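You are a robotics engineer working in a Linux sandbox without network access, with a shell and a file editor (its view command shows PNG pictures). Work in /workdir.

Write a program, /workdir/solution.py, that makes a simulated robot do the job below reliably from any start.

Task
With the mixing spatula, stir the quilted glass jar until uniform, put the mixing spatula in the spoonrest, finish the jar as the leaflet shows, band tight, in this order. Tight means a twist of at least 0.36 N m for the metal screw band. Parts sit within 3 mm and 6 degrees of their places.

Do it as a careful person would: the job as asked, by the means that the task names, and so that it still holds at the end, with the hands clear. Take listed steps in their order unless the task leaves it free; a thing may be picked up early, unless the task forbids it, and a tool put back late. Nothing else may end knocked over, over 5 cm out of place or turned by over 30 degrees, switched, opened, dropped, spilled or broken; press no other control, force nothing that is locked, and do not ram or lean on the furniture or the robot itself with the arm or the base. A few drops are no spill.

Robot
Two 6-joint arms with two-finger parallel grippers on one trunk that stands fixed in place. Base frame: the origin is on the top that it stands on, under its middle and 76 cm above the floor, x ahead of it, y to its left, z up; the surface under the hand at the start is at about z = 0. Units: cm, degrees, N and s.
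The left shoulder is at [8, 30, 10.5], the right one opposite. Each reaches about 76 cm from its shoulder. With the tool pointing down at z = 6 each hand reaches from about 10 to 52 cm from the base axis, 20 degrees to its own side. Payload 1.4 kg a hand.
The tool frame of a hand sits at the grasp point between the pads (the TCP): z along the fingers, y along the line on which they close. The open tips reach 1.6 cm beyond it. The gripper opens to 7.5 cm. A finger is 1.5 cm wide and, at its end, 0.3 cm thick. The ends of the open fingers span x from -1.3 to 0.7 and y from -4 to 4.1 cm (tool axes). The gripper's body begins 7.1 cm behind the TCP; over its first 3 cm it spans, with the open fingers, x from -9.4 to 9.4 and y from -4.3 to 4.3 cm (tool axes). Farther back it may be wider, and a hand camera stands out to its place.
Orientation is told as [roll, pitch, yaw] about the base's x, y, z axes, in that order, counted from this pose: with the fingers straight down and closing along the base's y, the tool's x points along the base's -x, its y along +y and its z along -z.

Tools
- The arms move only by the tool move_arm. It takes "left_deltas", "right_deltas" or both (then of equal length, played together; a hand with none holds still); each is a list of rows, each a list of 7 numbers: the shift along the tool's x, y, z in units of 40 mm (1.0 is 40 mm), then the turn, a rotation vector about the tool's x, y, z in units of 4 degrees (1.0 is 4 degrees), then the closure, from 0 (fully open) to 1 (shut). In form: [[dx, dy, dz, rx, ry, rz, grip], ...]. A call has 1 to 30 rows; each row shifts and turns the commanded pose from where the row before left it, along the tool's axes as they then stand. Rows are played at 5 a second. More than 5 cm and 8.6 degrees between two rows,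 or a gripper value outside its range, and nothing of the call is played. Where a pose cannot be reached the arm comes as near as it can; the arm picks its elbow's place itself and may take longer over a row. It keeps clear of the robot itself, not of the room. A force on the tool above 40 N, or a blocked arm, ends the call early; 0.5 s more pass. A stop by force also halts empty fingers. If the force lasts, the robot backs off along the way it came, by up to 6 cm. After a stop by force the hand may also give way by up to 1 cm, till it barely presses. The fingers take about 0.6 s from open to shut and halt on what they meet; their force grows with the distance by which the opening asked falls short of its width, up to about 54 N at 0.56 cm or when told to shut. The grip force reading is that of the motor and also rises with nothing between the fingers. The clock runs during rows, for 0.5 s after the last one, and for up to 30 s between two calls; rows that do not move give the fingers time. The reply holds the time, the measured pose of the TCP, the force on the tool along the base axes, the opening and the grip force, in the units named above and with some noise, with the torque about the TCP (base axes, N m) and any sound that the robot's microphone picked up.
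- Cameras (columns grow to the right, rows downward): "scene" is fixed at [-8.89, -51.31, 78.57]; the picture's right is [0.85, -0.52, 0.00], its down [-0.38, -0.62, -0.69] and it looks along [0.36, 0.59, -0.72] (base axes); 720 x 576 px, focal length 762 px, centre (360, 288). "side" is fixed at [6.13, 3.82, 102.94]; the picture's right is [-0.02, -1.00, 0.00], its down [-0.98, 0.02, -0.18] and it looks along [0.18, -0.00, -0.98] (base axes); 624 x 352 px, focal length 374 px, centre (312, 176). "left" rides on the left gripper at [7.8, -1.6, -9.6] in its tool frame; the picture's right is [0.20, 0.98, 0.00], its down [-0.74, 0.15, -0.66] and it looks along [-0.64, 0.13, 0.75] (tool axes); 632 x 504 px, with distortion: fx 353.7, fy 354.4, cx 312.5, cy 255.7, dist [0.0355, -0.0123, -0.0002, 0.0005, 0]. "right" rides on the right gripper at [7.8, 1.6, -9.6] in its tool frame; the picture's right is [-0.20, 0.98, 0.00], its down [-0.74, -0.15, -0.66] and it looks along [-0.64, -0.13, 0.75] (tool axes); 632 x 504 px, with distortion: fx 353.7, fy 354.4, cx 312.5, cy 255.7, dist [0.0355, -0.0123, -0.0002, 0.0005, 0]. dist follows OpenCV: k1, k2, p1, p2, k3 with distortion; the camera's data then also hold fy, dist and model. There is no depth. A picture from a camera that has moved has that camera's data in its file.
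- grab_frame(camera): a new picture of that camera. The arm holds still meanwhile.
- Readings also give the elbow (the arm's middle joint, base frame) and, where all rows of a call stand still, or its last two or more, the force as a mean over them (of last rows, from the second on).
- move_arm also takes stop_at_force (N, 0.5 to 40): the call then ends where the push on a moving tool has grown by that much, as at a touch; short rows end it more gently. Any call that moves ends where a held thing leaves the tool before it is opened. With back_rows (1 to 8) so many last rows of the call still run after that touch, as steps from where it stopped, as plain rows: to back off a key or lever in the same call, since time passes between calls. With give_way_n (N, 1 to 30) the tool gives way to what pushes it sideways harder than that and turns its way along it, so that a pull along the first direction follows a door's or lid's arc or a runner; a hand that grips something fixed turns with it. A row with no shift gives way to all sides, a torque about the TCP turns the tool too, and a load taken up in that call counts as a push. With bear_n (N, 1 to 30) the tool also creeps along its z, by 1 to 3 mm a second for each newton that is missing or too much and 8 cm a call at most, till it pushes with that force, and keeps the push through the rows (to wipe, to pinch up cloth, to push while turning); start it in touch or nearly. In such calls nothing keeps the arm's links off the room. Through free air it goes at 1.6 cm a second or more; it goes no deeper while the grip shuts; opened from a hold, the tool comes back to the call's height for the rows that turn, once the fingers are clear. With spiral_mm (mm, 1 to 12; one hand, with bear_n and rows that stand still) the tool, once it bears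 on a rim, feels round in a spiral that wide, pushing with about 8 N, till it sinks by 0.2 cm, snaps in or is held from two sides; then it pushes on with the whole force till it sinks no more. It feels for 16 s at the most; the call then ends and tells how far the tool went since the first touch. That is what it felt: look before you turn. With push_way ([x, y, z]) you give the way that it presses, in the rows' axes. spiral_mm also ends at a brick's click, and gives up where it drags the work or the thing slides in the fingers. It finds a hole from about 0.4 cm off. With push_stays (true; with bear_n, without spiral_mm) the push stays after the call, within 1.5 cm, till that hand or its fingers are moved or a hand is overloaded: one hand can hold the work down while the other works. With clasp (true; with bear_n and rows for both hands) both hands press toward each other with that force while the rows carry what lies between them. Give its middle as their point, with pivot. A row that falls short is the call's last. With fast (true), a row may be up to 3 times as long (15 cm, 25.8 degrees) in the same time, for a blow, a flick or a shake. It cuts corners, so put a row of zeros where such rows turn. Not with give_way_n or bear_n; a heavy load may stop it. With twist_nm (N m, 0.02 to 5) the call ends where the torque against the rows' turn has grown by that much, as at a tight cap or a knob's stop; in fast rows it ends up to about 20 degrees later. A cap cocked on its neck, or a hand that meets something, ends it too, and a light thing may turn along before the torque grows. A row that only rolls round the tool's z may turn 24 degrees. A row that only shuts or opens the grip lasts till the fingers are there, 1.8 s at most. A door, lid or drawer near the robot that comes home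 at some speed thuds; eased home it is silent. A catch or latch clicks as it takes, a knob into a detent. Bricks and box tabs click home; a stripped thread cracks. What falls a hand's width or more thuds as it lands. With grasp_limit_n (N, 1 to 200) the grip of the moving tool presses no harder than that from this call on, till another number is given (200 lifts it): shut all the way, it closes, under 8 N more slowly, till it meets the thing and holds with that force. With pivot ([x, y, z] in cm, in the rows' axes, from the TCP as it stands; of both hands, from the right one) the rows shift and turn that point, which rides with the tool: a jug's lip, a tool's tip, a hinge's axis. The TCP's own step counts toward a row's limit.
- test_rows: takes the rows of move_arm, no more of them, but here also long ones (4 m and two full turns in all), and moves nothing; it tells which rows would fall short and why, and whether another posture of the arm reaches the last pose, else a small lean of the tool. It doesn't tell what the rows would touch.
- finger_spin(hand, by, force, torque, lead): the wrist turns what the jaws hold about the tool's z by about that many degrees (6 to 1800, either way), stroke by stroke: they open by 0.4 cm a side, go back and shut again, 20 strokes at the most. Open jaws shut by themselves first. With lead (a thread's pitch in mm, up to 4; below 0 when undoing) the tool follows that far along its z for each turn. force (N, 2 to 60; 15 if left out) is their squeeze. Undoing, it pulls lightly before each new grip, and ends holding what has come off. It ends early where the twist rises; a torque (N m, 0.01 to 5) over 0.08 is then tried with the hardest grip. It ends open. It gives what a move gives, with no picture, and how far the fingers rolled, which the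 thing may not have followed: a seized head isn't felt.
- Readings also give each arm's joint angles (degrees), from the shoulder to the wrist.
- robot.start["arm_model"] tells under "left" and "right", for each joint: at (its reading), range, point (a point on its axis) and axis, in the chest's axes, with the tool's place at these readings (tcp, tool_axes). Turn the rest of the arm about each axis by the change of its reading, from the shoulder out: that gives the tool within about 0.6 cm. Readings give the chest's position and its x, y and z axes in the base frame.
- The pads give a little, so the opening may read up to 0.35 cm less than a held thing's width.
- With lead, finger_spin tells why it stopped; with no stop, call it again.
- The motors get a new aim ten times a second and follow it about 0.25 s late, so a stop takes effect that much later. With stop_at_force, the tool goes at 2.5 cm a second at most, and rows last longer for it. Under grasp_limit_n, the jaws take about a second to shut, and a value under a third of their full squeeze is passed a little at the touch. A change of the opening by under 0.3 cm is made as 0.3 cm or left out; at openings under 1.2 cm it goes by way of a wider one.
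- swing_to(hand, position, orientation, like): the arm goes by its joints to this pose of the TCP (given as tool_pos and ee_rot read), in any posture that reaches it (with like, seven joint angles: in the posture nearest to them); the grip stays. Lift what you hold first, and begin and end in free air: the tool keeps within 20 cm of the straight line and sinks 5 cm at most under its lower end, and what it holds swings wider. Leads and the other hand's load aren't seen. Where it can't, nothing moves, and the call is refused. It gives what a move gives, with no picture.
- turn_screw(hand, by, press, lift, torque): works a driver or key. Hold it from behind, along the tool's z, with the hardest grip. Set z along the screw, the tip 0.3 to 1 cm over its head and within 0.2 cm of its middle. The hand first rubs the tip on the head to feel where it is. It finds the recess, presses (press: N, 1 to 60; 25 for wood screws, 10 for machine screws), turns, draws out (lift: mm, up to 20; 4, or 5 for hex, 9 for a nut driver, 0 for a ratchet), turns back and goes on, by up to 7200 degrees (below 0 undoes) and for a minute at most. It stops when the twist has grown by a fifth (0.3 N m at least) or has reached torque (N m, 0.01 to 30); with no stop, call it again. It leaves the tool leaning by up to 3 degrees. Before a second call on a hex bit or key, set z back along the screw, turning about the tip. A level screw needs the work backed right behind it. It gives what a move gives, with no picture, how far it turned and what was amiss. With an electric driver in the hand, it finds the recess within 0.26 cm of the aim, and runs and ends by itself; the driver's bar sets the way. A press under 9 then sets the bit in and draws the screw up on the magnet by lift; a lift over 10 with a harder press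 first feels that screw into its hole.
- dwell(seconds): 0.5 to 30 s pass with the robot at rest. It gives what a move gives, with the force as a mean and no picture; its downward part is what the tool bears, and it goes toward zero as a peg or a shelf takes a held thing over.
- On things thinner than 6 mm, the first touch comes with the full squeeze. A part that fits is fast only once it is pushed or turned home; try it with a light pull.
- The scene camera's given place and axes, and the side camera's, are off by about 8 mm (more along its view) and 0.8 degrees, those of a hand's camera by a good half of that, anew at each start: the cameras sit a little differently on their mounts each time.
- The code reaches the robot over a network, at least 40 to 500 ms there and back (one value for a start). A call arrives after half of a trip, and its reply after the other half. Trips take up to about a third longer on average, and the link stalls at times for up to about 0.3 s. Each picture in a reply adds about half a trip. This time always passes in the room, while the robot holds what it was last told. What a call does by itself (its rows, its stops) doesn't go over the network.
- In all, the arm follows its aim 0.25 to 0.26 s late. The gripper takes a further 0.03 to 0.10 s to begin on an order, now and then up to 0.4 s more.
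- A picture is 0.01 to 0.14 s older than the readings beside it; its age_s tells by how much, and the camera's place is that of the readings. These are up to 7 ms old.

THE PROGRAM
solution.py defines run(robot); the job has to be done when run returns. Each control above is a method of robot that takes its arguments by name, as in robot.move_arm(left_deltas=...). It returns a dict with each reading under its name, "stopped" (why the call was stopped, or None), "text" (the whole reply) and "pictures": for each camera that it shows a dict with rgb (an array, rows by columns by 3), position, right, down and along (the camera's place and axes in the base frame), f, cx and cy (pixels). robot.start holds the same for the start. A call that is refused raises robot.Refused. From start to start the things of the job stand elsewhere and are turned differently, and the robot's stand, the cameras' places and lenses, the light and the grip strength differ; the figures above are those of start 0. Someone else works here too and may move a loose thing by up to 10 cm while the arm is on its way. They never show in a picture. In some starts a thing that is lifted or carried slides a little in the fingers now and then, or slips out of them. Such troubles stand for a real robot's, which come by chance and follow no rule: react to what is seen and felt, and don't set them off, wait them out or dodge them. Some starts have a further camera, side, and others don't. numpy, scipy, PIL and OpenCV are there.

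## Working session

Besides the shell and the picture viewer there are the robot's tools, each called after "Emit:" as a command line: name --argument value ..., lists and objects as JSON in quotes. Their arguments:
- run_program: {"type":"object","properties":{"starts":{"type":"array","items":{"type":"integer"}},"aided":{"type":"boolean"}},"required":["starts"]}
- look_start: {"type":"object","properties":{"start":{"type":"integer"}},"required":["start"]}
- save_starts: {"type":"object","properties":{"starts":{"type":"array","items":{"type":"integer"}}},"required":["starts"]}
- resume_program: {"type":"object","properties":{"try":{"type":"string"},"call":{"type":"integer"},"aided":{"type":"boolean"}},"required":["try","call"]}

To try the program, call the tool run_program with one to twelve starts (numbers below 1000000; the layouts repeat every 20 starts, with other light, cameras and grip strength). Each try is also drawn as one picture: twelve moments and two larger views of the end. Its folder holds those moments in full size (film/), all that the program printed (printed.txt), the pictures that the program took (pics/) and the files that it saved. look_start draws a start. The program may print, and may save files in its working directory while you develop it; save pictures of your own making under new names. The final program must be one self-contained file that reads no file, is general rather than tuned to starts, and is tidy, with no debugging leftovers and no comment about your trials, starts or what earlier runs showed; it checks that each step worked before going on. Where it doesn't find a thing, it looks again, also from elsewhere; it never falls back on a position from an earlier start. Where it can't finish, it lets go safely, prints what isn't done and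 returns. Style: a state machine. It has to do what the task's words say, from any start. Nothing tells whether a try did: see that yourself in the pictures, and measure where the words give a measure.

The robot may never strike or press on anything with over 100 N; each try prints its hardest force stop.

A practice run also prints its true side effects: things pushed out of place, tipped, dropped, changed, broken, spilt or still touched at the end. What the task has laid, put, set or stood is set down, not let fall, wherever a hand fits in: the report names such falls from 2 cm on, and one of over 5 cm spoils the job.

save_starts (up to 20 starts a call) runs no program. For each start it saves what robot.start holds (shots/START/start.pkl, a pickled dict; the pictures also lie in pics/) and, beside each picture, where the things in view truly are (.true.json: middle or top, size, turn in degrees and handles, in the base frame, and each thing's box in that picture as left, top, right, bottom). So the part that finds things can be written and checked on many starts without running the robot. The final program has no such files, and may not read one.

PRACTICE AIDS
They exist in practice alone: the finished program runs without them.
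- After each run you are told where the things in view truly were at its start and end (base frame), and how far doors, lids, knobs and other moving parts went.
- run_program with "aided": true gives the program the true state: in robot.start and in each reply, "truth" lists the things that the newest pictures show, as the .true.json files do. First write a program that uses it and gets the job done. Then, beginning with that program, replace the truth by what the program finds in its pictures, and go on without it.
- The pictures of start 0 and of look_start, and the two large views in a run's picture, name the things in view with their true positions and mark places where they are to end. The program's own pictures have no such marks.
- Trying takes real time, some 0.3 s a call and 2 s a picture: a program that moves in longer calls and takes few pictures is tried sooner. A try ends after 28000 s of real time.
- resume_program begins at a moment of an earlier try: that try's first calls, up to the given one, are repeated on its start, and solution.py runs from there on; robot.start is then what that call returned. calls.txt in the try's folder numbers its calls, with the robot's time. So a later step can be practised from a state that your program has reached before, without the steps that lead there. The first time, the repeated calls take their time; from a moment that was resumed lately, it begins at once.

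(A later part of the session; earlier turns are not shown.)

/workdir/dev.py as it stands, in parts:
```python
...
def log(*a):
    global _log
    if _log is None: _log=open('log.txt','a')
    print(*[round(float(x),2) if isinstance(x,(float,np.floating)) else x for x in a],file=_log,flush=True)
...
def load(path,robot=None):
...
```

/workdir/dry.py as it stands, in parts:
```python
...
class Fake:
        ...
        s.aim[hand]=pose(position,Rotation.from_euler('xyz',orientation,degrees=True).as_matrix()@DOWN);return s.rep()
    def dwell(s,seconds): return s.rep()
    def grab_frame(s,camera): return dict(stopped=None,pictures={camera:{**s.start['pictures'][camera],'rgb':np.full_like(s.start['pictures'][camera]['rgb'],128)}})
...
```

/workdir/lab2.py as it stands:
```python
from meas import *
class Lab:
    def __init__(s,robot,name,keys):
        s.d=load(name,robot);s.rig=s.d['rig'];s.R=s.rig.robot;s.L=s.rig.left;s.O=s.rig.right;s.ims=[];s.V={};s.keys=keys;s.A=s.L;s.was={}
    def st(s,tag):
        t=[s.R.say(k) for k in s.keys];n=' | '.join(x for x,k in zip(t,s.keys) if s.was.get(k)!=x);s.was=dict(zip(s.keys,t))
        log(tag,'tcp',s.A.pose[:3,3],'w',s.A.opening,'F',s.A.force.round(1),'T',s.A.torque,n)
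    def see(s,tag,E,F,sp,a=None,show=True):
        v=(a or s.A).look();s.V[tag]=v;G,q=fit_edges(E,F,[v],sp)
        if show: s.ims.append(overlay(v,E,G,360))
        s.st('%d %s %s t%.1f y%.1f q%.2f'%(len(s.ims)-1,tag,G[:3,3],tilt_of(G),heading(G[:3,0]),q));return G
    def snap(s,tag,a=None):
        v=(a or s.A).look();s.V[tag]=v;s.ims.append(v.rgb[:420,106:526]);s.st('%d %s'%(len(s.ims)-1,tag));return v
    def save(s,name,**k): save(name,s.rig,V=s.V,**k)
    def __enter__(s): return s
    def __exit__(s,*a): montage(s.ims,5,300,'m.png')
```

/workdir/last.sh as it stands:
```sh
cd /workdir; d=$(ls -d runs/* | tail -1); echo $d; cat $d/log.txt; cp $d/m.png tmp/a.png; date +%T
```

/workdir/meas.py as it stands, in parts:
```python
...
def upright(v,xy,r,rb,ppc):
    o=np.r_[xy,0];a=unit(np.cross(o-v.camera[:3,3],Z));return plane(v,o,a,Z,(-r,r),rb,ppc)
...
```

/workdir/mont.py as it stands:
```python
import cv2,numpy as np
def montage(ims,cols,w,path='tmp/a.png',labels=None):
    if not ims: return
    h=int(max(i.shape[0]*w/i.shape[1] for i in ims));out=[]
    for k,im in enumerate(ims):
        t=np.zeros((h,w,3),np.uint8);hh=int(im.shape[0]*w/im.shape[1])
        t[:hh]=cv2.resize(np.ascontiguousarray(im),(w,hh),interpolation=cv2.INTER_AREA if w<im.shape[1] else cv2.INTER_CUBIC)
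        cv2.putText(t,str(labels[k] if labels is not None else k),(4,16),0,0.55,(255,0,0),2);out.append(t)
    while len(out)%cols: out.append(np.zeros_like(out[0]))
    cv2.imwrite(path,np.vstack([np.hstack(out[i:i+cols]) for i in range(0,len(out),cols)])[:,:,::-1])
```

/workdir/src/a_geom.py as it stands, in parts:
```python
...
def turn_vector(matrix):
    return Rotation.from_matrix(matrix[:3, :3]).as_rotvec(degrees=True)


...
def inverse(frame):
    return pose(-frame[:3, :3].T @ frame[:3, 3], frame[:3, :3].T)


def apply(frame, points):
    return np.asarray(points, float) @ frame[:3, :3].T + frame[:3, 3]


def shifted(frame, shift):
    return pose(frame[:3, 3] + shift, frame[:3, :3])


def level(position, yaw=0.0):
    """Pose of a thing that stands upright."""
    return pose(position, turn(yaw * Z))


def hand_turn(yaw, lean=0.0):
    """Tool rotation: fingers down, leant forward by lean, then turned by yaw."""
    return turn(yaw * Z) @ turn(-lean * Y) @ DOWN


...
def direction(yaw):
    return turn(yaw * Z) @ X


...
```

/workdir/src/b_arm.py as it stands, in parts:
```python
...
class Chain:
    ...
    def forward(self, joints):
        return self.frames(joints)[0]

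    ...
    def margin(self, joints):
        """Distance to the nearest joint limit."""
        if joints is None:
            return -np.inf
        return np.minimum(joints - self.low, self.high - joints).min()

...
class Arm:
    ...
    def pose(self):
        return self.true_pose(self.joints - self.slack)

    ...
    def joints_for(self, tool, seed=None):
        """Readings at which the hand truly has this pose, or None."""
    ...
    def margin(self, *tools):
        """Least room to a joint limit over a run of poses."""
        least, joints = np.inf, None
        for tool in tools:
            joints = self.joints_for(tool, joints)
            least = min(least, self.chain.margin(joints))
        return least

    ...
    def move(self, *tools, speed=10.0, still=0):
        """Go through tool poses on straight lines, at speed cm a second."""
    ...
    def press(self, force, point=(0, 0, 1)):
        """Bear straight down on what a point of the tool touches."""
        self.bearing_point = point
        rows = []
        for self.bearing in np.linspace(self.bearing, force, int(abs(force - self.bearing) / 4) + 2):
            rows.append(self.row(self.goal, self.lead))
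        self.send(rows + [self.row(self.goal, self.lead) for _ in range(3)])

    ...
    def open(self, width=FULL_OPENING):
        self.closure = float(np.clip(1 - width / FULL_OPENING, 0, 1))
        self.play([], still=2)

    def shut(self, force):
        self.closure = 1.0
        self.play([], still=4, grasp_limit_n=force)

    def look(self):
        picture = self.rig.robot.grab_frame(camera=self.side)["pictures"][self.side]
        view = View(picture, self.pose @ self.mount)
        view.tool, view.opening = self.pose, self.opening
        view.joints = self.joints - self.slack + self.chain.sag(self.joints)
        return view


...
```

View /workdir/tmp/a.png

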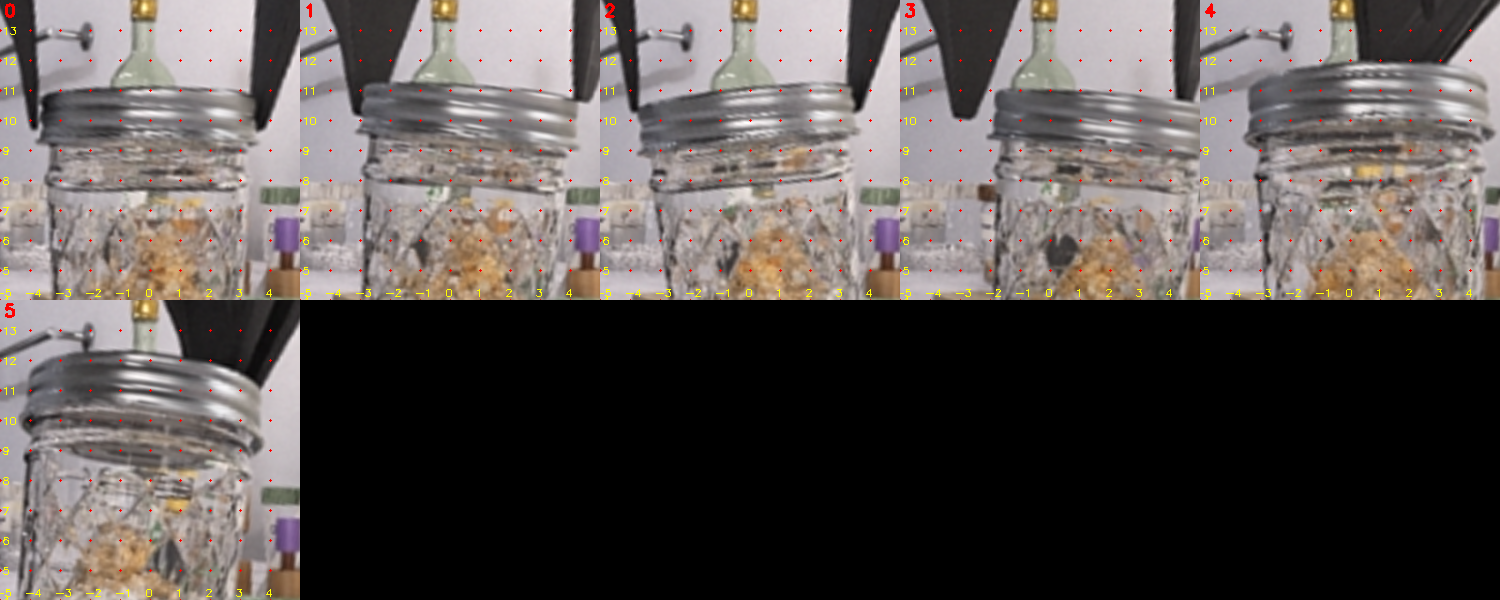

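```bash
cd /workdir
cat > solution.py <<'EOF'
import sys; sys.path.insert(0,'/workdir')
from lab2 import *
def run(robot):
    with Lab(robot,'024_start8/bandon',('quilted','band')) as b:
        L,O=b.L,b.O;hold,top,V=b.d['hold'],b.d['top'],b.d['V'];pt=hold[:3,3]
        def obs(t,show=False):
            v=O.look()
            if show: b.ims.append(upright(v,top[:2,3],5,(4,14),30))
            b.st('%d %s z%.2f'%(len(b.ims)-1,t,apply(L.pose,pt)[2]-top[2,3]))
        def at(z,yaw,off=0): return level(np.r_[top[:2,3],z]+off*direction(yaw),yaw)@inverse(hold)
        z=apply(L.pose,pt)[2]
        for s in range(2):
            L.press(15,pt)
            L.move(*[at(z-.635*k*50/360,40-50*k) for k in (1,2,3)],speed=8,still=2);obs('stroke',1)
            z-=.635*150/360
            L.press(0,pt);L.open()
            L.move(*[at(z,y,-3) for y in np.linspace(-110,40,7)],at(z,40),speed=6,still=1);obs('back',1)
            L.shut(54);obs('shut')
        L.press(15,pt)
        b.save('third',hold=hold,top=top,z=z)
        yaw=40;f=15
        for k in range(12):
            yaw-=(40 if k<2 else 10)
            L.move(at(apply(L.pose,pt)[2]-.02,yaw),speed=4,still=3);obs('turn %d lag %.1f'%(yaw,(L.joints-L.goal)[5]),k%4==1)
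            if L.torque[2]>.14 and f<35: f+=5;L.press(f,pt)
EOF
python dry.py
```

```text
saved third call 165
dry ok 82 s
```

Emit:
resume_program --try "024_start8" --call 144 --aided true

```text
start 8: the program ran to its end; ended at 325 s after 45 calls; force stops 0; side effects: scrub jar/cap is still touched; picture: runs/027_start8/film.png
truly, at the start (base frame, cm): mixing spatula middle [24.7, -13.4, 0.3], turned -8.0 degrees; quilted glass jar middle [31.1, 5.1, 5.1], turned -90.0 degrees; spoonrest inside top [42.0, -7.5, 0.4], turned -90.0 degrees; flat metal lid middle [26.0, 14.8, 2.1], turned -86.0 degrees; round scrub label middle [42.6, 30.9, 3.9], turned -88.0 degrees; jar collar middle [41.9, 12.6, 1.7], turned -88.0 degrees; small wooden scoop middle [46.0, 24.6, 4.5], turned -88.0 degrees; essential oil vial middle [46.1, 19.1, 3.6], turned -88.0 degrees; metal screw band middle [28.5, 24.9, 0.8], turned -60.0 degrees; jar finishing board middle [42.5, 20.0, 2.0], turned -88.0 degrees; lid middle [33.5, 41.5, 7.5], turned -80.0 degrees; vanilla cap middle [26.0, 34.5, 9.8], turned -78.0 degrees; medium measuring spoon middle [30.9, -25.0, 0.6], turned 7.0 degrees; small measuring spoon middle [29.1, -29.9, 0.5], turned -2.0 degrees; lavender oil bottle middle [33.5, 41.5, 4.0], turned -80.0 degrees; vanilla extract bottle middle [26.0, 34.5, 5.1], turned -78.0 degrees
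truly, at the end (base frame, cm): mixing spatula middle [24.7, -13.4, 0.3], turned -8.0 degrees; quilted glass jar middle [33.0, 4.7, 5.6], turned 174.0 degrees; spoonrest inside top [42.0, -7.5, 0.4], turned -90.0 degrees; flat metal lid middle [31.6, 4.8, 10.5], turned 173.0 degrees; round scrub label middle [42.6, 30.9, 3.9], turned -88.0 degrees; jar collar middle [41.9, 12.6, 1.7], turned -88.0 degrees; small wooden scoop middle [46.0, 24.6, 4.5], turned -88.0 degrees; essential oil vial middle [46.1, 19.1, 3.6], turned -88.0 degrees; metal screw band middle [31.7, 4.8, 10.2], turned -4.0 degrees; large measuring spoon middle [31.5, -4.2, 0.9], turned 20.0 degrees; wooden lid rest middle [26.0, 14.8, 1.0], turned -86.0 degrees; medium measuring spoon middle [30.9, -25.0, 0.6], turned 7.0 degrees; spoonrest middle [42.0, -7.5, 0.6], turned -90.0 degrees; small measuring spoon middle [29.1, -29.9, 0.5], turned -2.0 degrees; jar finishing board middle [42.5, 20.0, 2.0], turned -88.0 degrees; jar leaflet middle [59.5, 7.6, 13.3], turned -90.0 degrees
saved third call 165
```

```bash
cd /workdir && bash last.sh
```

```text
runs/027_start8
0 stroke z-1.12 tcp [30.63  4.95 11.03] w 7.16 F [ 0.9 -1.1 15.4] T [0.03 0.35 0.01] quilted [31.1, 5.2, 5.1] y-93.0 t1 | band [31.1, 5.2, 10.1] y-152.0 t1
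1 back z-1.13 tcp [30.95  5.16 11.02] w 7.51 F [-1.1  0.4 -1.1] T [0.   0.01 0.  ] quilted [31.8, 5.5, 5.1] y-79.0 t0 | band [31.8, 5.5, 10.1] y-139.0 t0
1 shut z-1.10 tcp [30.99  5.13 11.05] w 7.24 F [-0.  -0.3  0.1] T [ 0.05 -0.01  0.01] band [31.8, 5.6, 10.1] y-139.0 t0
2 stroke z-1.38 tcp [31.13  4.47 10.77] w 7.22 F [ 2.3 -1.8 15.2] T [-0.01  0.26  0.  ] quilted [31.6, 3.9, 5.2] y-123.0 t3 | band [31.4, 4.1, 10.0] y72.0 t3
3 back z-1.46 tcp [30.54  5.65 10.69] w 7.51 F [-3.   0.  -1.2] T [-0.02  0.    0.02] quilted [30.8, 6.8, 5.5] y-20.0 t11 | band [31.7, 6.6, 10.2] y175.0 t11
3 shut z-1.46 tcp [30.54  5.66 10.69] w 7.25 F [-1.   0.2 -0.2] T [-0.02  0.   -0.02] band [31.7, 6.5, 10.2] y175.0 t11
saved third call 165
3 turn 0 lag -0.2 z-1.68 tcp [30.38  6.03 10.47] w 7.25 F [-1.2  1.4 14.7] T [ 0.02 -0.13  0.05] quilted [31.2, 7.1, 5.5] y-49.0 t12 | band [31.7, 6.2, 10.2] y136.0 t12
4 turn -40 lag -0.2 z-1.63 tcp [30.65  6.13 10.52] w 7.25 F [-0.4  2.4 14.4] T [-0.05 -0.13  0.04] quilted [32.1, 7.0, 5.5] y-85.0 t13 | band [32.0, 5.8, 10.2] y96.0 t13
4 turn -50 lag -0.3 z-1.62 tcp [30.86  6.18 10.53] w 7.25 F [ 0.2  1.7 13.3] T [ 0.02 -0.07  0.04] quilted [32.3, 6.8, 5.5] y-95.0 t14 | band [32.0, 5.7, 10.2] y86.0 t14
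4 turn -60 lag -0.0 z-1.62 tcp [30.96  6.2  10.53] w 7.25 F [ 1.5  0.6 14.7] T [-0.01 -0.05  0.03] quilted [32.4, 6.6, 5.5] y-105.0 t14 | band [31.9, 5.6, 10.2] y76.0 t14
4 turn -70 lag -0.1 z-1.61 tcp [31.08  6.13 10.54] w 7.25 F [ 1.   1.2 12.8] T [ 0.03 -0.06  0.06] quilted [32.6, 6.4, 5.5] y-115.0 t14 | band [31.9, 5.5, 10.2] y66.0 t14
5 turn -80 lag -0.1 z-1.63 tcp [31.26  6.08 10.52] w 7.25 F [ 1.4  0.9 13.5] T [ 0.01 -0.07  0.05] quilted [32.8, 6.2, 5.5] y-125.0 t14 | band [31.9, 5.4, 10.2] y56.0 t14
5 turn -90 lag -0.0 z-1.63 tcp [31.38  5.98 10.52] w 7.25 F [ 1.   1.4 12.2] T [-0.01 -0.09  0.07] quilted [32.9, 6.0, 5.5] y-135.0 t14 | band [32.0, 5.3, 10.2] y46.0 t14
5 turn -100 lag -0.3 z-1.59 tcp [31.59  5.91 10.56] w 7.25 F [ 1.2  1.7 12.6] T [-0.03 -0.07  0.01] quilted [33.1, 5.8, 5.5] y-145.0 t14 | band [32.0, 5.3, 10.2] y36.0 t14
5 turn -110 lag -0.1 z-1.62 tcp [31.8   5.8  10.53] w 7.25 F [ 2.1  0.8 13.5] T [-0.01 -0.07  0.  ] quilted [33.1, 5.5, 5.5] y-155.0 t15 | band [32.0, 5.1, 10.2] y26.0 t15
6 turn -120 lag -0.0 z-1.64 tcp [31.87  5.62 10.51] w 7.25 F [ 2.4  0.3 13.9] T [-0.05 -0.06  0.01] quilted [33.1, 5.2, 5.6] y-165.0 t15 | band [31.9, 5.0, 10.2] y16.0 t15
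6 turn -130 lag 0.1 z-1.61 tcp [31.95  5.45 10.54] w 7.25 F [ 2.  -0.1 13.8] T [-0.03 -0.05  0.01] quilted [33.1, 5.0, 5.6] y-175.0 t15 | band [31.8, 4.9, 10.2] y6.0 t15
6 turn -140 lag 0.0 z-1.63 tcp [31.91  5.29 10.52] w 7.25 F [ 1.6  0.7 12.4] T [-0.05 -0.09  0.03] quilted [33.0, 4.7, 5.6] y174.0 t16 | band [31.7, 4.8, 10.2] y-4.0 t16
19:17:07
```

View /workdir/tmp/a.png

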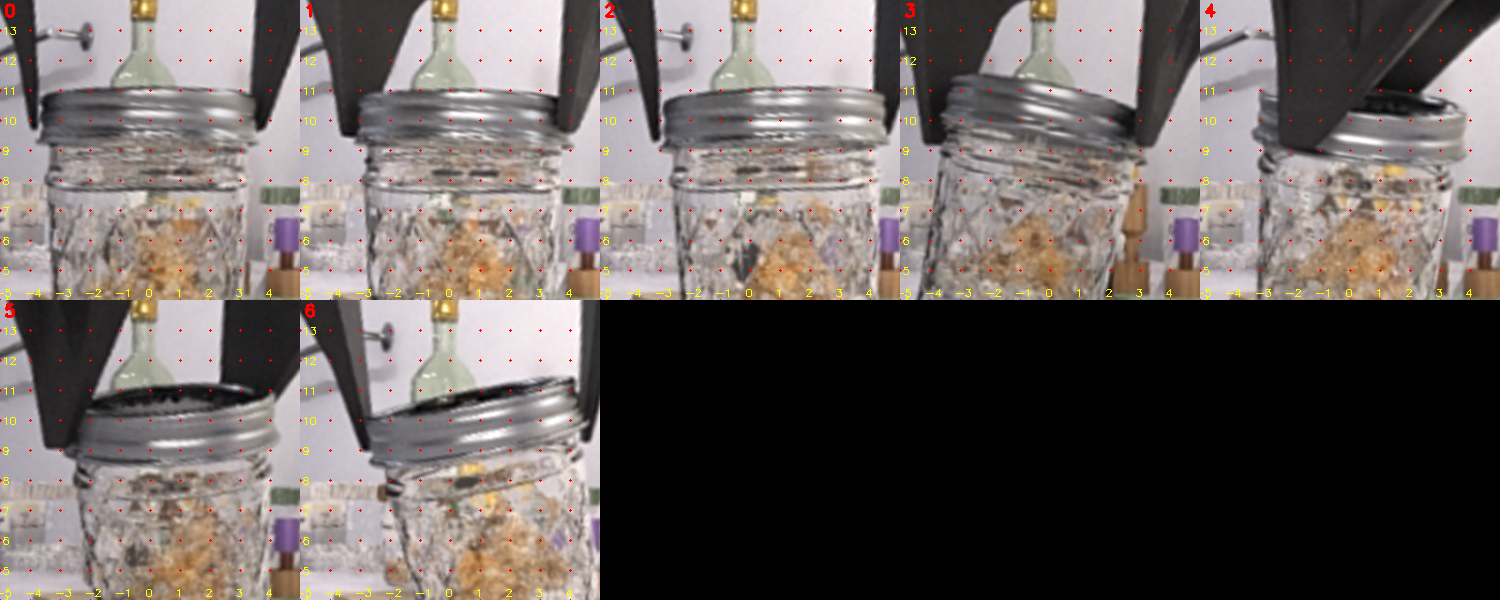

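```bash
cd /workdir
cat > solution.py <<'EOF'
import sys; sys.path.insert(0,'/workdir')
from lab2 import *
def run(robot):
    with Lab(robot,'024_start8/bandon',('quilted','band')) as b:
        L,O=b.L,b.O;hold,top,V=b.d['hold'],b.d['top'],b.d['V'];pt=hold[:3,3]
        def obs(t,show=False):
            v=O.look()
            if show: b.ims.append(upright(v,top[:2,3],5,(-1,14),20))
            b.st('%d %s z%.2f'%(len(b.ims)-1,t,apply(L.pose,pt)[2]-top[2,3]))
        def at(z,yaw,off=0): return level(np.r_[top[:2,3],z]+off*direction(yaw),yaw)@inverse(hold)
        z=apply(L.pose,pt)[2]
        for s in range(2):
            L.press(15,pt)
            L.move(*[at(z-.635*k*50/360,40-50*k) for k in (1,2,3)],speed=8,still=2);obs('stroke',1)
            z-=.635*150/360
            L.press(0,pt)
            L.move(*[at(z+.6,y) for y in np.linspace(-110,40,4)],speed=6,still=1);obs('back',1)
            L.move(at(z,40),speed=2,still=1);obs('down')
        L.press(15,pt)
        b.save('third',hold=hold,top=top,z=z)
        yaw=40;f=15
        for k in range(12):
            yaw-=(40 if k<2 else 10)
            L.move(at(apply(L.pose,pt)[2]-.02,yaw),speed=4,still=3);obs('turn %d lag %.1f'%(yaw,(L.joints-L.goal)[5]),k%4==1)
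            if L.torque[2]>.12 and f<35: f+=10;L.press(f,pt)
EOF
python dry.py
```

```text
saved third call 163
dry ok 76 s
```

Emit:
resume_program --try "024_start8" --call 144 --aided true

```text
start 8: the program ran to its end; ended at 323 s after 45 calls; force stops 0; side effects: scrub jar/cap is still touched; picture: runs/028_start8/film.png
truly, at the start (base frame, cm): mixing spatula middle [24.7, -13.4, 0.3], turned -8.0 degrees; quilted glass jar middle [31.1, 5.1, 5.1], turned -90.0 degrees; spoonrest inside top [42.0, -7.5, 0.4], turned -90.0 degrees; flat metal lid middle [26.0, 14.8, 2.1], turned -86.0 degrees; round scrub label middle [42.6, 30.9, 3.9], turned -88.0 degrees; jar collar middle [41.9, 12.6, 1.7], turned -88.0 degrees; small wooden scoop middle [46.0, 24.6, 4.5], turned -88.0 degrees; essential oil vial middle [46.1, 19.1, 3.6], turned -88.0 degrees; metal screw band middle [28.5, 24.9, 0.8], turned -60.0 degrees; jar finishing board middle [42.5, 20.0, 2.0], turned -88.0 degrees; lid middle [33.5, 41.5, 7.5], turned -80.0 degrees; vanilla cap middle [26.0, 34.5, 9.8], turned -78.0 degrees; medium measuring spoon middle [30.9, -25.0, 0.6], turned 7.0 degrees; small measuring spoon middle [29.1, -29.9, 0.5], turned -2.0 degrees; lavender oil bottle middle [33.5, 41.5, 4.0], turned -80.0 degrees; vanilla extract bottle middle [26.0, 34.5, 5.1], turned -78.0 degrees
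truly, at the end (base frame, cm): mixing spatula middle [24.7, -13.4, 0.3], turned -8.0 degrees; quilted glass jar middle [29.8, 3.5, 5.1], turned 75.0 degrees; spoonrest inside top [42.0, -7.5, 0.4], turned -90.0 degrees; flat metal lid middle [29.8, 3.6, 10.3], turned 75.0 degrees; round scrub label middle [42.6, 30.9, 3.9], turned -88.0 degrees; jar collar middle [41.9, 12.6, 1.7], turned -88.0 degrees; small wooden scoop middle [46.0, 24.6, 4.5], turned -88.0 degrees; essential oil vial middle [46.1, 19.1, 3.6], turned -88.0 degrees; metal screw band middle [29.8, 3.6, 9.7], turned 177.0 degrees; large measuring spoon middle [31.5, -4.2, 0.9], turned 20.0 degrees; wooden lid rest middle [26.0, 14.8, 1.0], turned -86.0 degrees; medium measuring spoon middle [30.9, -25.0, 0.6], turned 7.0 degrees; spoonrest middle [42.0, -7.5, 0.6], turned -90.0 degrees; small measuring spoon middle [29.1, -29.9, 0.5], turned -2.0 degrees; jar finishing board middle [42.5, 20.0, 2.0], turned -88.0 degrees; jar leaflet middle [59.5, 7.6, 13.3], turned -90.0 degrees
saved third call 163
```

```bash
cd /workdir && bash last.sh
```

```text
runs/028_start8
0 stroke z-1.12 tcp [30.65  4.94 11.03] w 7.16 F [ 1.3 -1.3 15.6] T [0.01 0.35 0.01] quilted [31.2, 5.2, 5.1] y-93.0 t1 | band [31.1, 5.2, 10.1] y-152.0 t1
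1 back z-0.94 tcp [30.82  5.33 11.21] w 7.16 F [ 1.2 -1.5 -0.4] T [-0.03  0.   -0.03] quilted [31.2, 5.4, 5.1] y57.0 t0 | band [31.2, 5.4, 10.1] y-3.0 t0
1 down z-0.98 tcp [30.81  5.35 11.17] w 7.16 F [ 2.5 -1.   3.4] T [ 0.14  0.07 -0.03] quilted [31.1, 5.5, 5.1] y57.0 t0 | band [31.1, 5.5, 10.1] y-3.0 t0
2 stroke z-1.38 tcp [30.65  5.07 10.77] w 7.16 F [ 1.2 -0.  13.7] T [0.   0.32 0.03] quilted [31.1, 5.3, 5.1] y53.0 t1 | band [31.1, 5.4, 9.8] y-153.0 t1
3 back z-1.19 tcp [30.73  5.32 10.96] w 7.16 F [ 1.  -1.6 -0.7] T [-0.06  0.05  0.  ] quilted [31.0, 5.4, 5.1] y-157.0 t0 | band [31.0, 5.3, 9.8] y-3.0 t0
3 down z-1.25 tcp [30.7   5.34 10.9 ] w 7.16 F [ 1.1 -1.1  3. ] T [-0.01  0.11  0.  ] band [31.0, 5.4, 9.8] y-3.0 t0
saved third call 163
3 turn 0 lag 0.4 z-1.51 tcp [30.71  5.28 10.64] w 7.16 F [-1.4  1.2 14. ] T [ 0.03 -0.13  0.09] band [31.0, 5.4, 9.7] y-42.0 t0
4 turn -40 lag 0.9 z-1.53 tcp [30.67  5.12 10.62] w 7.16 F [-0.3  0.2 14.4] T [-0.01  0.01  0.16] quilted [31.0, 5.3, 5.1] y169.0 t0 | band [31.0, 5.3, 9.7] y-82.0 t0
4 turn -50 lag 2.0 z-1.70 tcp [30.5   5.04 10.45] w 7.16 F [ 0.  -0.4 26.8] T [-0.06 -0.05  0.32] quilted [31.0, 5.4, 5.1] y164.0 t0 | band [31.0, 5.4, 9.7] y-90.0 t0
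4 turn -60 lag 2.3 z-2.23 tcp [30.5   5.06  9.92] w 7.16 F [ 0.1  0.  34. ] T [-0.11  0.15  0.3 ] quilted [31.0, 5.3, 5.1] y157.0 t0 | band [31.0, 5.3, 9.7] y-100.0 t0
4 turn -70 lag 2.1 z-2.24 tcp [30.58  4.92  9.91] w 7.16 F [ 0.   0.1 33.6] T [-0.09  0.21  0.31] quilted [31.1, 5.1, 5.1] y147.0 t0 | band [31.1, 5.1, 9.7] y-110.0 t0
5 turn -80 lag 2.1 z-2.30 tcp [30.61  4.7   9.84] w 7.16 F [ 0.5 -0.1 33.7] T [-0.07  0.34  0.29] quilted [31.2, 4.9, 5.1] y137.0 t0 | band [31.2, 4.9, 9.7] y-120.0 t0
5 turn -90 lag 2.0 z-2.30 tcp [30.61  4.44  9.85] w 7.16 F [ 0.5 -1.1 34.4] T [0.   0.41 0.28] quilted [31.2, 4.6, 5.1] y127.0 t0 | band [31.2, 4.6, 9.7] y-130.0 t0
5 turn -100 lag 1.8 z-2.34 tcp [30.45  4.18  9.81] w 7.16 F [ 0.5 -1.2 34.9] T [0.03 0.5  0.2 ] quilted [31.0, 4.3, 5.1] y117.0 t0 | band [31.0, 4.3, 9.7] y-141.0 t0
5 turn -110 lag 1.5 z-2.39 tcp [30.2   3.95  9.75] w 7.18 F [ 0.6 -2.1 34.8] T [0.23 0.62 0.14] quilted [30.8, 4.1, 5.1] y106.0 t0 | band [30.8, 4.1, 9.7] y-151.0 t0
6 turn -120 lag 1.3 z-2.39 tcp [29.97  3.8   9.75] w 7.18 F [-0.6 -2.3 35. ] T [0.34 0.6  0.16] quilted [30.5, 3.8, 5.1] y96.0 t0 | band [30.5, 3.8, 9.7] y-162.0 t1
6 turn -130 lag 0.9 z-2.41 tcp [29.66  3.72  9.73] w 7.18 F [-1.  -2.9 35.6] T [0.46 0.49 0.14] quilted [30.2, 3.6, 5.1] y85.0 t1 | band [30.2, 3.6, 9.7] y-172.0 t1
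6 turn -140 lag 1.1 z-2.41 tcp [29.29  3.67  9.73] w 7.18 F [-1.8 -3.9 37.6] T [0.55 0.47 0.15] quilted [29.8, 3.5, 5.1] y75.0 t1 | band [29.8, 3.6, 9.7] y177.0 t1
19:28:23
```

```bash
cd /workdir
cat > solution.py <<'EOF'
import sys; sys.path.insert(0,'/workdir')
from lab2 import *
def rows(a,poses):
    last=a.aim if a.aim is not None else a.chain.forward(a.goal);out=[];q=None
    for T in poses:
        q=a.joints_for(T,q if q is not None else a.seed)
        if a.chain.margin(q)<0: return None
        P=a.chain.forward(q);s=inverse(last)@P;last=P;out.append([*(s[:3,3]/4).tolist(),*(turn_vector(s)/4).tolist(),a.closure])
    return out
def run(robot):
    d=load('028_start8/third',robot);rig=d['rig'];L,R=rig.left,rig.right;top=d['top'];c=np.r_[top[:2,3],0];n=0
    for name,psi,pitch,h in (('below',50,15,7.8),('below',50,22,6.6),('below',50,30,5.0),('top',120,30,7.7)):
        rot=hand_turn(psi,90-pitch) if name=='below' else hand_turn(psi-180,pitch-90)
        R.seed=np.array([50,20,120,-30,90,0.]) if name=='below' else np.array([31,26,72,79,25,93.]);L.seed=None
        ds=np.arange(8,-.1,-.5)
        rr=rows(R,[pose(c+h*Z-x*direction(psi),rot) for x in ds])
        if rr is None: log(name,pitch,'unreachable');continue
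        for yaw in (55,35,20,5,-10,-25,-40,-60,-90,-130):
            lr=rows(L,[pose(c+10.7*Z,hand_turn(yaw))]*len(ds))
            if lr is None: continue
            r=robot.test_rows(left_deltas=lr,right_deltas=rr);log(name,pitch,yaw,r['text'][:600 if n<2 else 130].replace('\n',' '));n+=1
EOF
sed -i 's/    def dwell(s,seconds): return s.rep()/    def dwell(s,seconds): return s.rep()\n    def test_rows(s,**k): return dict(text="ok")/' dry.py; python dry.py; cat /tmp/dry/log.txt | cut -c1-30 | awk '{print $1,$2}' | uniq -c
```

```text
dry ok 0 s
     10 below 15
     10 below 22
     10 below 30
     10 top 30
```

Emit:
resume_program --try "028_start8" --call 163

```text
start 8: the program ran to its end; ended at 299 s after 40 calls; force stops 0; side effects: scrub jar/cap is still touched; picture: runs/029_start8/film.png
truly, at the start (base frame, cm): mixing spatula middle [24.7, -13.4, 0.3], turned -8.0 degrees; quilted glass jar middle [31.1, 5.1, 5.1], turned -90.0 degrees; spoonrest inside top [42.0, -7.5, 0.4], turned -90.0 degrees; flat metal lid middle [26.0, 14.8, 2.1], turned -86.0 degrees; round scrub label middle [42.6, 30.9, 3.9], turned -88.0 degrees; jar collar middle [41.9, 12.6, 1.7], turned -88.0 degrees; small wooden scoop middle [46.0, 24.6, 4.5], turned -88.0 degrees; essential oil vial middle [46.1, 19.1, 3.6], turned -88.0 degrees; metal screw band middle [28.5, 24.9, 0.8], turned -60.0 degrees; jar finishing board middle [42.5, 20.0, 2.0], turned -88.0 degrees; lid middle [33.5, 41.5, 7.5], turned -80.0 degrees; vanilla cap middle [26.0, 34.5, 9.8], turned -78.0 degrees; medium measuring spoon middle [30.9, -25.0, 0.6], turned 7.0 degrees; small measuring spoon middle [29.1, -29.9, 0.5], turned -2.0 degrees; lavender oil bottle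 middle [33.5, 41.5, 4.0], turned -80.0 degrees; vanilla extract bottle middle [26.0, 34.5, 5.1], turned -78.0 degrees
truly, at the end (base frame, cm): mixing spatula middle [24.7, -13.4, 0.3], turned -8.0 degrees; quilted glass jar middle [31.0, 5.4, 5.1], turned -157.0 degrees; spoonrest inside top [42.0, -7.5, 0.4], turned -90.0 degrees; flat metal lid middle [30.9, 5.5, 10.2], turned -157.0 degrees; round scrub label middle [42.6, 30.9, 3.9], turned -88.0 degrees; jar collar middle [41.9, 12.6, 1.7], turned -88.0 degrees; small wooden scoop middle [46.0, 24.6, 4.5], turned -88.0 degrees; essential oil vial middle [46.1, 19.1, 3.6], turned -88.0 degrees; metal screw band middle [31.0, 5.4, 9.8], turned -3.0 degrees; large measuring spoon middle [31.5, -4.2, 0.9], turned 20.0 degrees; wooden lid rest middle [26.0, 14.8, 1.0], turned -86.0 degrees; medium measuring spoon middle [30.9, -25.0, 0.6], turned 7.0 degrees; spoonrest middle [42.0, -7.5, 0.6], turned -90.0 degrees; small measuring spoon middle [29.1, -29.9, 0.5], turned -2.0 degrees; jar finishing board middle [42.5, 20.0, 2.0], turned -88.0 degrees; jar leaflet middle [59.5, 7.6, 13.3], turned -90.0 degrees
```

```bash
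cd /workdir && bash last.sh
```

```text
runs/029_start8
below 15 55 every row is in reach
below 15 35 every row is in reach
below 15 20 every row is in reach
below 15 5 every row is in reach
below 15 -10 every row is in reach
below 15 -25 every row is in reach
below 15 -40 every row is in reach
below 15 -60 every row is in reach
below 15 -90 every row is in reach
below 15 -130 every row is in reach
below 22 55 every row is in reach
below 22 35 right hand would fall short: row 15, 16, 17 (row 15: the arm would meet the other arm; short by 0.4 cm and 0.0 degrees; no clear p
below 22 20 right hand would fall short: row 16, 17 (row 16: the arm would meet the other arm; short by 0.3 cm and 0.0 degrees; no clear postu
below 22 5 every row is in reach
below 22 -10 every row is in reach
below 22 -25 every row is in reach
below 22 -40 every row is in reach
below 22 -60 every row is in reach
below 22 -90 right hand would fall short: row 16, 17 (row 16: the arm would meet the other arm; short by 0.7 cm and 0.0 degrees; no clear postu
below 22 -130 right hand would fall short: row 17 (row 17: the arm would meet the other arm; short by 0.4 cm and 0.0 degrees; no clear posture r
below 30 55 right hand would fall short: row 14, 15, 16, 17 (row 14: the arm would meet the other arm; short by 0.7 cm and 0.0 degrees; no cle
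below 30 35 right hand would fall short: row 10, 11, 12, 13, 14, 15, 16, 17 (row 10: the arm would meet the other arm; short by 0.5 cm and 0.0
below 30 20 right hand would fall short: row 11, 12, 13, 14, 15, 16, 17 (row 11: the arm would meet the other arm; short by 0.4 cm and 0.0 deg
below 30 5 every row is in reach
below 30 -10 every row is in reach
below 30 -25 every row is in reach
below 30 -40 every row is in reach
below 30 -60 every row is in reach
below 30 -90 right hand would fall short: row 12, 13, 14, 15, 16, 17 (row 12: the arm would meet the other arm; short by 0.3 cm and 0.0 degrees
below 30 -130 right hand would fall short: row 12, 13, 14, 15, 16, 17 (row 12: the arm would meet the other arm; short by 0.3 cm and 0.0 degrees
top 30 55 every row is in reach
top 30 35 every row is in reach
top 30 20 every row is in reach
top 30 5 every row is in reach
top 30 -10 every row is in reach
top 30 -25 every row is in reach
top 30 -40 every row is in reach
top 30 -60 every row is in reach
top 30 -90 every row is in reach
top 30 -130 every row is in reach
19:37:12cp: cannot stat 'runs/029_start8/m.png': No such file or directory
```

```bash
cd /workdir
cat > hands.py <<'EOF'
from dev import *
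from scipy.spatial import ConvexHull,cKDTree
def surf(P,step=.3):
    P=np.array(P,float);h=ConvexHull(P);out=[]
    for t in h.simplices:
        a,b,c=P[t];n=int(max(np.linalg.norm(b-a),np.linalg.norm(c-a),np.linalg.norm(c-b))/step)+1
        out+=[a+(b-a)*i/n+(c-a)*j/n for i in range(n+1) for j in range(n+1-i)]
    return np.unique((np.array(out)/step*1.5).round(),axis=0)*step/1.5
def box(lo,hi): return [[x,y,z] for x in(lo[0],hi[0]) for y in(lo[1],hi[1]) for z in(lo[2],hi[2])]
def hand(arm,w):
    P=[surf((FINGER+Y*w/2)*(1,s,1)) for s in(1,-1)]+[surf(box((-10.3,-4.3,-8.7),(1.5,4.3,-7))),surf(box((-7.4,-3,-20),(-1.4,3,-8.7)),.5)]
    P.append(surf(apply(arm.stated_mount,box((-1.4,-1.4,-2.6),(1.4,1.4,.2)))))
    return np.vstack(P)
EOF
cat > t.py <<'EOF'
from hands import *
rig=load('028_start8/third')['rig'];L,R=rig.left,rig.right;c=np.array([30.8,5.1,0])
HL,HR=hand(L,7.5),hand(R,6.4)
print('left margins')
for lean in(40,50,60,70):
    print(lean,[(y,int(max(-99,L.chain.margin(L.joints_for(pose(c+10.6*Z,hand_turn(y,lean)),np.array([47*L.chain.axes[0,2]*-1,0,120,-20,90,0])))))) for y in range(10,-131,-15)],L.joints_for(pose(c+10.6*Z-5*direction(-50),hand_turn(-50,lean))))
for psi in(100,110,120,130,140):
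  for pitch,h in((35,7),(42,6),(50,5)):
    rot=hand_turn(psi-180,pitch-90);T=pose(c+h*Z-direction(psi),rot);q=R.joints_for(T,np.array([31,26,72,79,25,93.]));q2=R.joints_for(shifted(T,-6*direction(psi)+2*Z),np.array([31,26,72,79,25,93.]))
    W=apply(T,HR);tr=cKDTree(W)
    print(psi,pitch,None if q is None else q.round(),int(max(-99,R.chain.margin(q))),int(max(-99,R.chain.margin(q2))),'low',W[:,2].min().round(1),[[round(tr.query(apply(pose(c+10.6*Z-.8*direction(y),hand_turn(y,lean)),HL))[0].min(),1) for y in(0,-20,-40,-60,-80,-100,-120)] for lean in(45,60)])
EOF
python t.py | sed 's/np.float64//g'
```

```text
left margins
40 [(10, 39), (-5, 50), (-20, 55), (-35, 52), (-50, 52), (-65, 54), (-80, 53), (-95, 43), (-110, 30), (-125, 15)] [ 41.76 -19.62 131.13  27.77  84.49  -5.52]
50 [(10, 42), (-5, 50), (-20, 45), (-35, 42), (-50, 41), (-65, 43), (-80, 49), (-95, 43), (-110, 33), (-125, 12)] [ 40.8  -27.45 141.22  15.52  82.83  -5.22]
60 [(10, 31), (-5, 41), (-20, 35), (-35, 31), (-50, 30), (-65, 33), (-80, 40), (-95, 33), (-110, 27), (-125, 6)] [ 39.73 -34.29 151.25   2.34  81.06  -4.55]
70 [(10, 21), (-5, 33), (-20, 25), (-35, 21), (-50, 20), (-65, 23), (-80, 30), (-95, 23), (-110, 17), (-125, -5)] [ 38.61 -39.27 161.2  -12.68  79.3   -3.44]
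100 35 [ 33.  18. 125.   5.  39. 124.] -6 8 low 2.5 [[(0.1), (0.0), (0.1), (0.5), (1.3), (0.5), (0.1)], [(0.0), (0.0), (0.1), (0.4), (1.2), (0.4), (0.1)]]
100 42 [ 35.  18. 122.  13.  46. 122.] -3 9 low 3.0 [[(0.0), (0.1), (0.2), (1.1), (0.9), (0.1), (0.0)], [(0.0), (0.0), (0.2), (1.0), (1.9), (1.0), (0.2)]]
100 50 [ 36.  18. 118.  21.  53. 120.] -2 9 low 3.4 [[(0.0), (0.2), (0.3), (0.4), (0.2), (0.1), (0.0)], [(0.1), (0.1), (0.2), (1.1), (0.9), (0.5), (0.2)]]
110 35 [ 32.  25. 113.  24.  35. 107.] 10 27 low 2.5 [[(0.1), (0.1), (0.2), (0.9), (0.9), (0.2), (0.0)], [(0.0), (0.1), (0.1), (0.8), (0.8), (0.1), (0.1)]]
110 42 [ 33.  25. 111.  28.  42. 106.] 11 25 low 3.0 [[(0.1), (0.2), (0.6), (1.4), (0.2), (0.0), (0.0)], [(0.1), (0.2), (0.5), (1.4), (1.4), (0.5), (0.1)]]
110 50 [ 35.  24. 108.  33.  50. 106.] 11 23 low 3.4 [[(0.1), (0.1), (0.7), (0.2), (0.2), (0.0), (0.0)], [(0.1), (0.1), (0.6), (1.4), (0.6), (0.4), (0.1)]]
120 35 [31. 34. 98. 44. 33. 89.] 28 25 low 2.5 [[(0.0), (0.1), (0.5), (1.3), (0.5), (0.1), (0.0)], [(0.0), (0.1), (0.4), (1.2), (0.4), (0.1), (0.0)]]
120 42 [32. 32. 98. 45. 40. 91.] 27 27 low 3.0 [[(0.1), (0.2), (1.1), (0.9), (0.1), (0.0), (0.0)], [(0.0), (0.2), (1.0), (1.9), (1.0), (0.2), (0.0)]]
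120 50 [34. 31. 97. 46. 48. 93.] 25 29 low 3.4 [[(0.2), (0.3), (0.4), (0.2), (0.1), (0.0), (0.0)], [(0.1), (0.2), (1.1), (0.9), (0.5), (0.2), (0.0)]]
130 35 [31. 43. 82. 65. 34. 73.] 23 5 low 2.5 [[(0.1), (0.2), (0.9), (0.9), (0.2), (0.0), (0.0)], [(0.1), (0.1), (0.8), (0.8), (0.1), (0.1), (0.0)]]
130 42 [33. 41. 83. 62. 41. 76.] 26 10 low 3.0 [[(0.2), (0.6), (1.4), (0.2), (0.0), (0.0), (0.1)], [(0.2), (0.5), (1.4), (1.4), (0.5), (0.1), (0.0)]]
130 50 [34. 39. 84. 59. 48. 80.] 28 15 low 3.4 [[(0.1), (0.7), (0.2), (0.2), (0.0), (0.0), (0.0)], [(0.1), (0.6), (1.4), (0.6), (0.4), (0.1), (0.1)]]
140 35 [32. 54. 63. 84. 37. 58.] 3 -15 low 2.5 [[(0.1), (0.5), (1.3), (0.5), (0.1), (0.0), (0.0)], [(0.1), (0.4), (1.2), (0.4), (0.1), (0.0), (0.0)]]
140 42 [33. 51. 67. 78. 43. 63.] 9 -7 low 3.0 [[(0.2), (1.1), (0.9), (0.1), (0.0), (0.0), (0.0)], [(0.2), (1.0), (1.9), (1.0), (0.2), (0.0), (0.0)]]
140 50 [35. 47. 70. 73. 50. 68.] 15 0 low 3.4 [[(0.3), (0.4), (0.2), (0.1), (0.0), (0.0), (0.0)], [(0.2), (1.1), (0.9), (0.5), (0.2), (0.0), (0.1)]]
```

```bash
cd /workdir && cat > t.py <<'EOF'
from hands import *
rig=load('028_start8/third')['rig'];L,R=rig.left,rig.right;c=np.array([0,0,0])
HL,HR=hand(L,7.3),hand(R,6.3);psi=120
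for pitch,h,sh in((42,5,1),(42,5,1.5),(48,4,1.2),(55,3,1.1)):
    rot=hand_turn(psi-180,pitch-90);T=pose(c+h*Z-sh*direction(psi),rot)
    W=apply(T,HR);tr=cKDTree(W);print(pitch,h,sh,'low',W[W[:,2].argmin()],apply(T,(-10.3,0,-7)))
    for lean in(50,60,70):
        o=[]
        for y in(-10,-20,-30,-40,-60,-80,-90,-100,-110):
            F=pose(c+9.9*Z,hand_turn(y,lean))@pose((0,0,-1.0));dd,i=tr.query(apply(F,HL));k=dd.argmin();o.append(float(dd[k].round(1)))
            if y in(-20,-100): o.append((HL[k].round().astype(int).tolist(),HR[i[k]].round().astype(int).tolist()))
        print('  ',lean,o)
EOF
python t.py | sed 's/np.float64//g'; ls runs/028_start8/film | head -20; python -c "
import cv2,glob
f=sorted(glob.glob('runs/028_start8/film/*'));ims=[cv2.imread(x) for x in f[-2:]];print([i.shape for i in ims])
"
```

```text
42 5 1 low [  2.77 -13.6    1.96] [  6.55 -11.34   2.03]
   50 [0.6, 0.8, ([1, -4, 2], [1, -3, -4]), 1.1, 1.5, 1.3, 0.1, 0.0, 0.0, ([-5, 4, -4], [8, 3, -9]), 0.0]
   60 [0.6, 0.7, ([1, -4, 2], [1, -3, -4]), 1.1, 1.4, 2.5, 1.3, 0.7, 0.1, ([-6, 4, -3], [9, 3, -9]), 0.0]
   70 [0.6, 0.7, ([1, -4, 2], [1, -3, -4]), 1.0, 1.3, 2.4, 1.3, 1.0, 0.7, ([1, 4, 2], [1, 3, -4]), 0.6]
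42 5 1.5 low [  3.02 -14.03   1.96] [  6.8  -11.77   2.03]
   50 [1.0, 1.2, ([1, -4, 2], [1, -4, -4]), 1.5, 1.9, 1.8, 0.6, 0.1, 0.0, ([-6, 4, -4], [9, 3, -9]), 0.0]
   60 [0.9, 1.1, ([1, -4, 2], [1, -3, -4]), 1.4, 1.8, 2.8, 1.8, 1.2, 0.5, ([-6, 4, -3], [9, 3, -9]), 0.0]
   70 [0.9, 1.1, ([1, -4, 2], [1, -3, -4]), 1.4, 1.7, 2.7, 1.7, 1.4, 1.1, ([1, 4, 2], [1, 3, -4]), 0.9]
48 4 1.2 low [  3.   -13.99   2.24] [  6.77 -11.72   2.31]
   50 [0.9, 1.1, ([1, -4, 2], [1, -3, -5]), 1.5, 1.4, 0.3, 0.0, 0.1, 0.0, ([-6, 4, -5], [9, 3, -11]), 0.0]
   60 [0.9, 1.0, ([1, -4, 2], [1, -3, -5]), 1.4, 1.9, 1.2, 0.3, 0.2, 0.0, ([-7, 4, -5], [10, 4, -11]), 0.0]
   70 [0.9, 1.0, ([1, -4, 2], [1, -3, -5]), 1.3, 1.8, 2.2, 1.2, 0.8, 0.7, ([-5, 4, -3], [9, 3, -9]), 0.5]
55 3 1.1 low [3.11 1.02 1.35] [  6.78 -11.74   2.83]
   50 [0.5, 0.7, ([-6, 4, -3], [10, 3, -10]), 0.2, 0.1, 0.1, 0.1, 0.1, 0.2, ([-6, 4, -5], [8, 3, -13]), 0.3]
   60 [0.5, 0.9, ([0, -4, 2], [2, -2, -7]), 1.1, 0.5, 0.0, 0.3, 0.3, 0.2, ([-5, 4, -3], [7, 3, -11]), 0.3]
   70 [0.5, 0.9, ([1, -4, 2], [1, -3, -6]), 1.3, 1.3, 0.5, 0.6, 0.7, 0.7, ([-5, 4, -2], [7, 3, -10]), 0.5]
00_235s.png
01_247s.png
02_247s.png
03_261s.png
04_261s.png
05_277s.png
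06_277s.png
07_294s.png
08_294s.png
09_312s.png
10_312s.png
11_323s.png
[(400, 640, 3), (400, 640, 3)]
```

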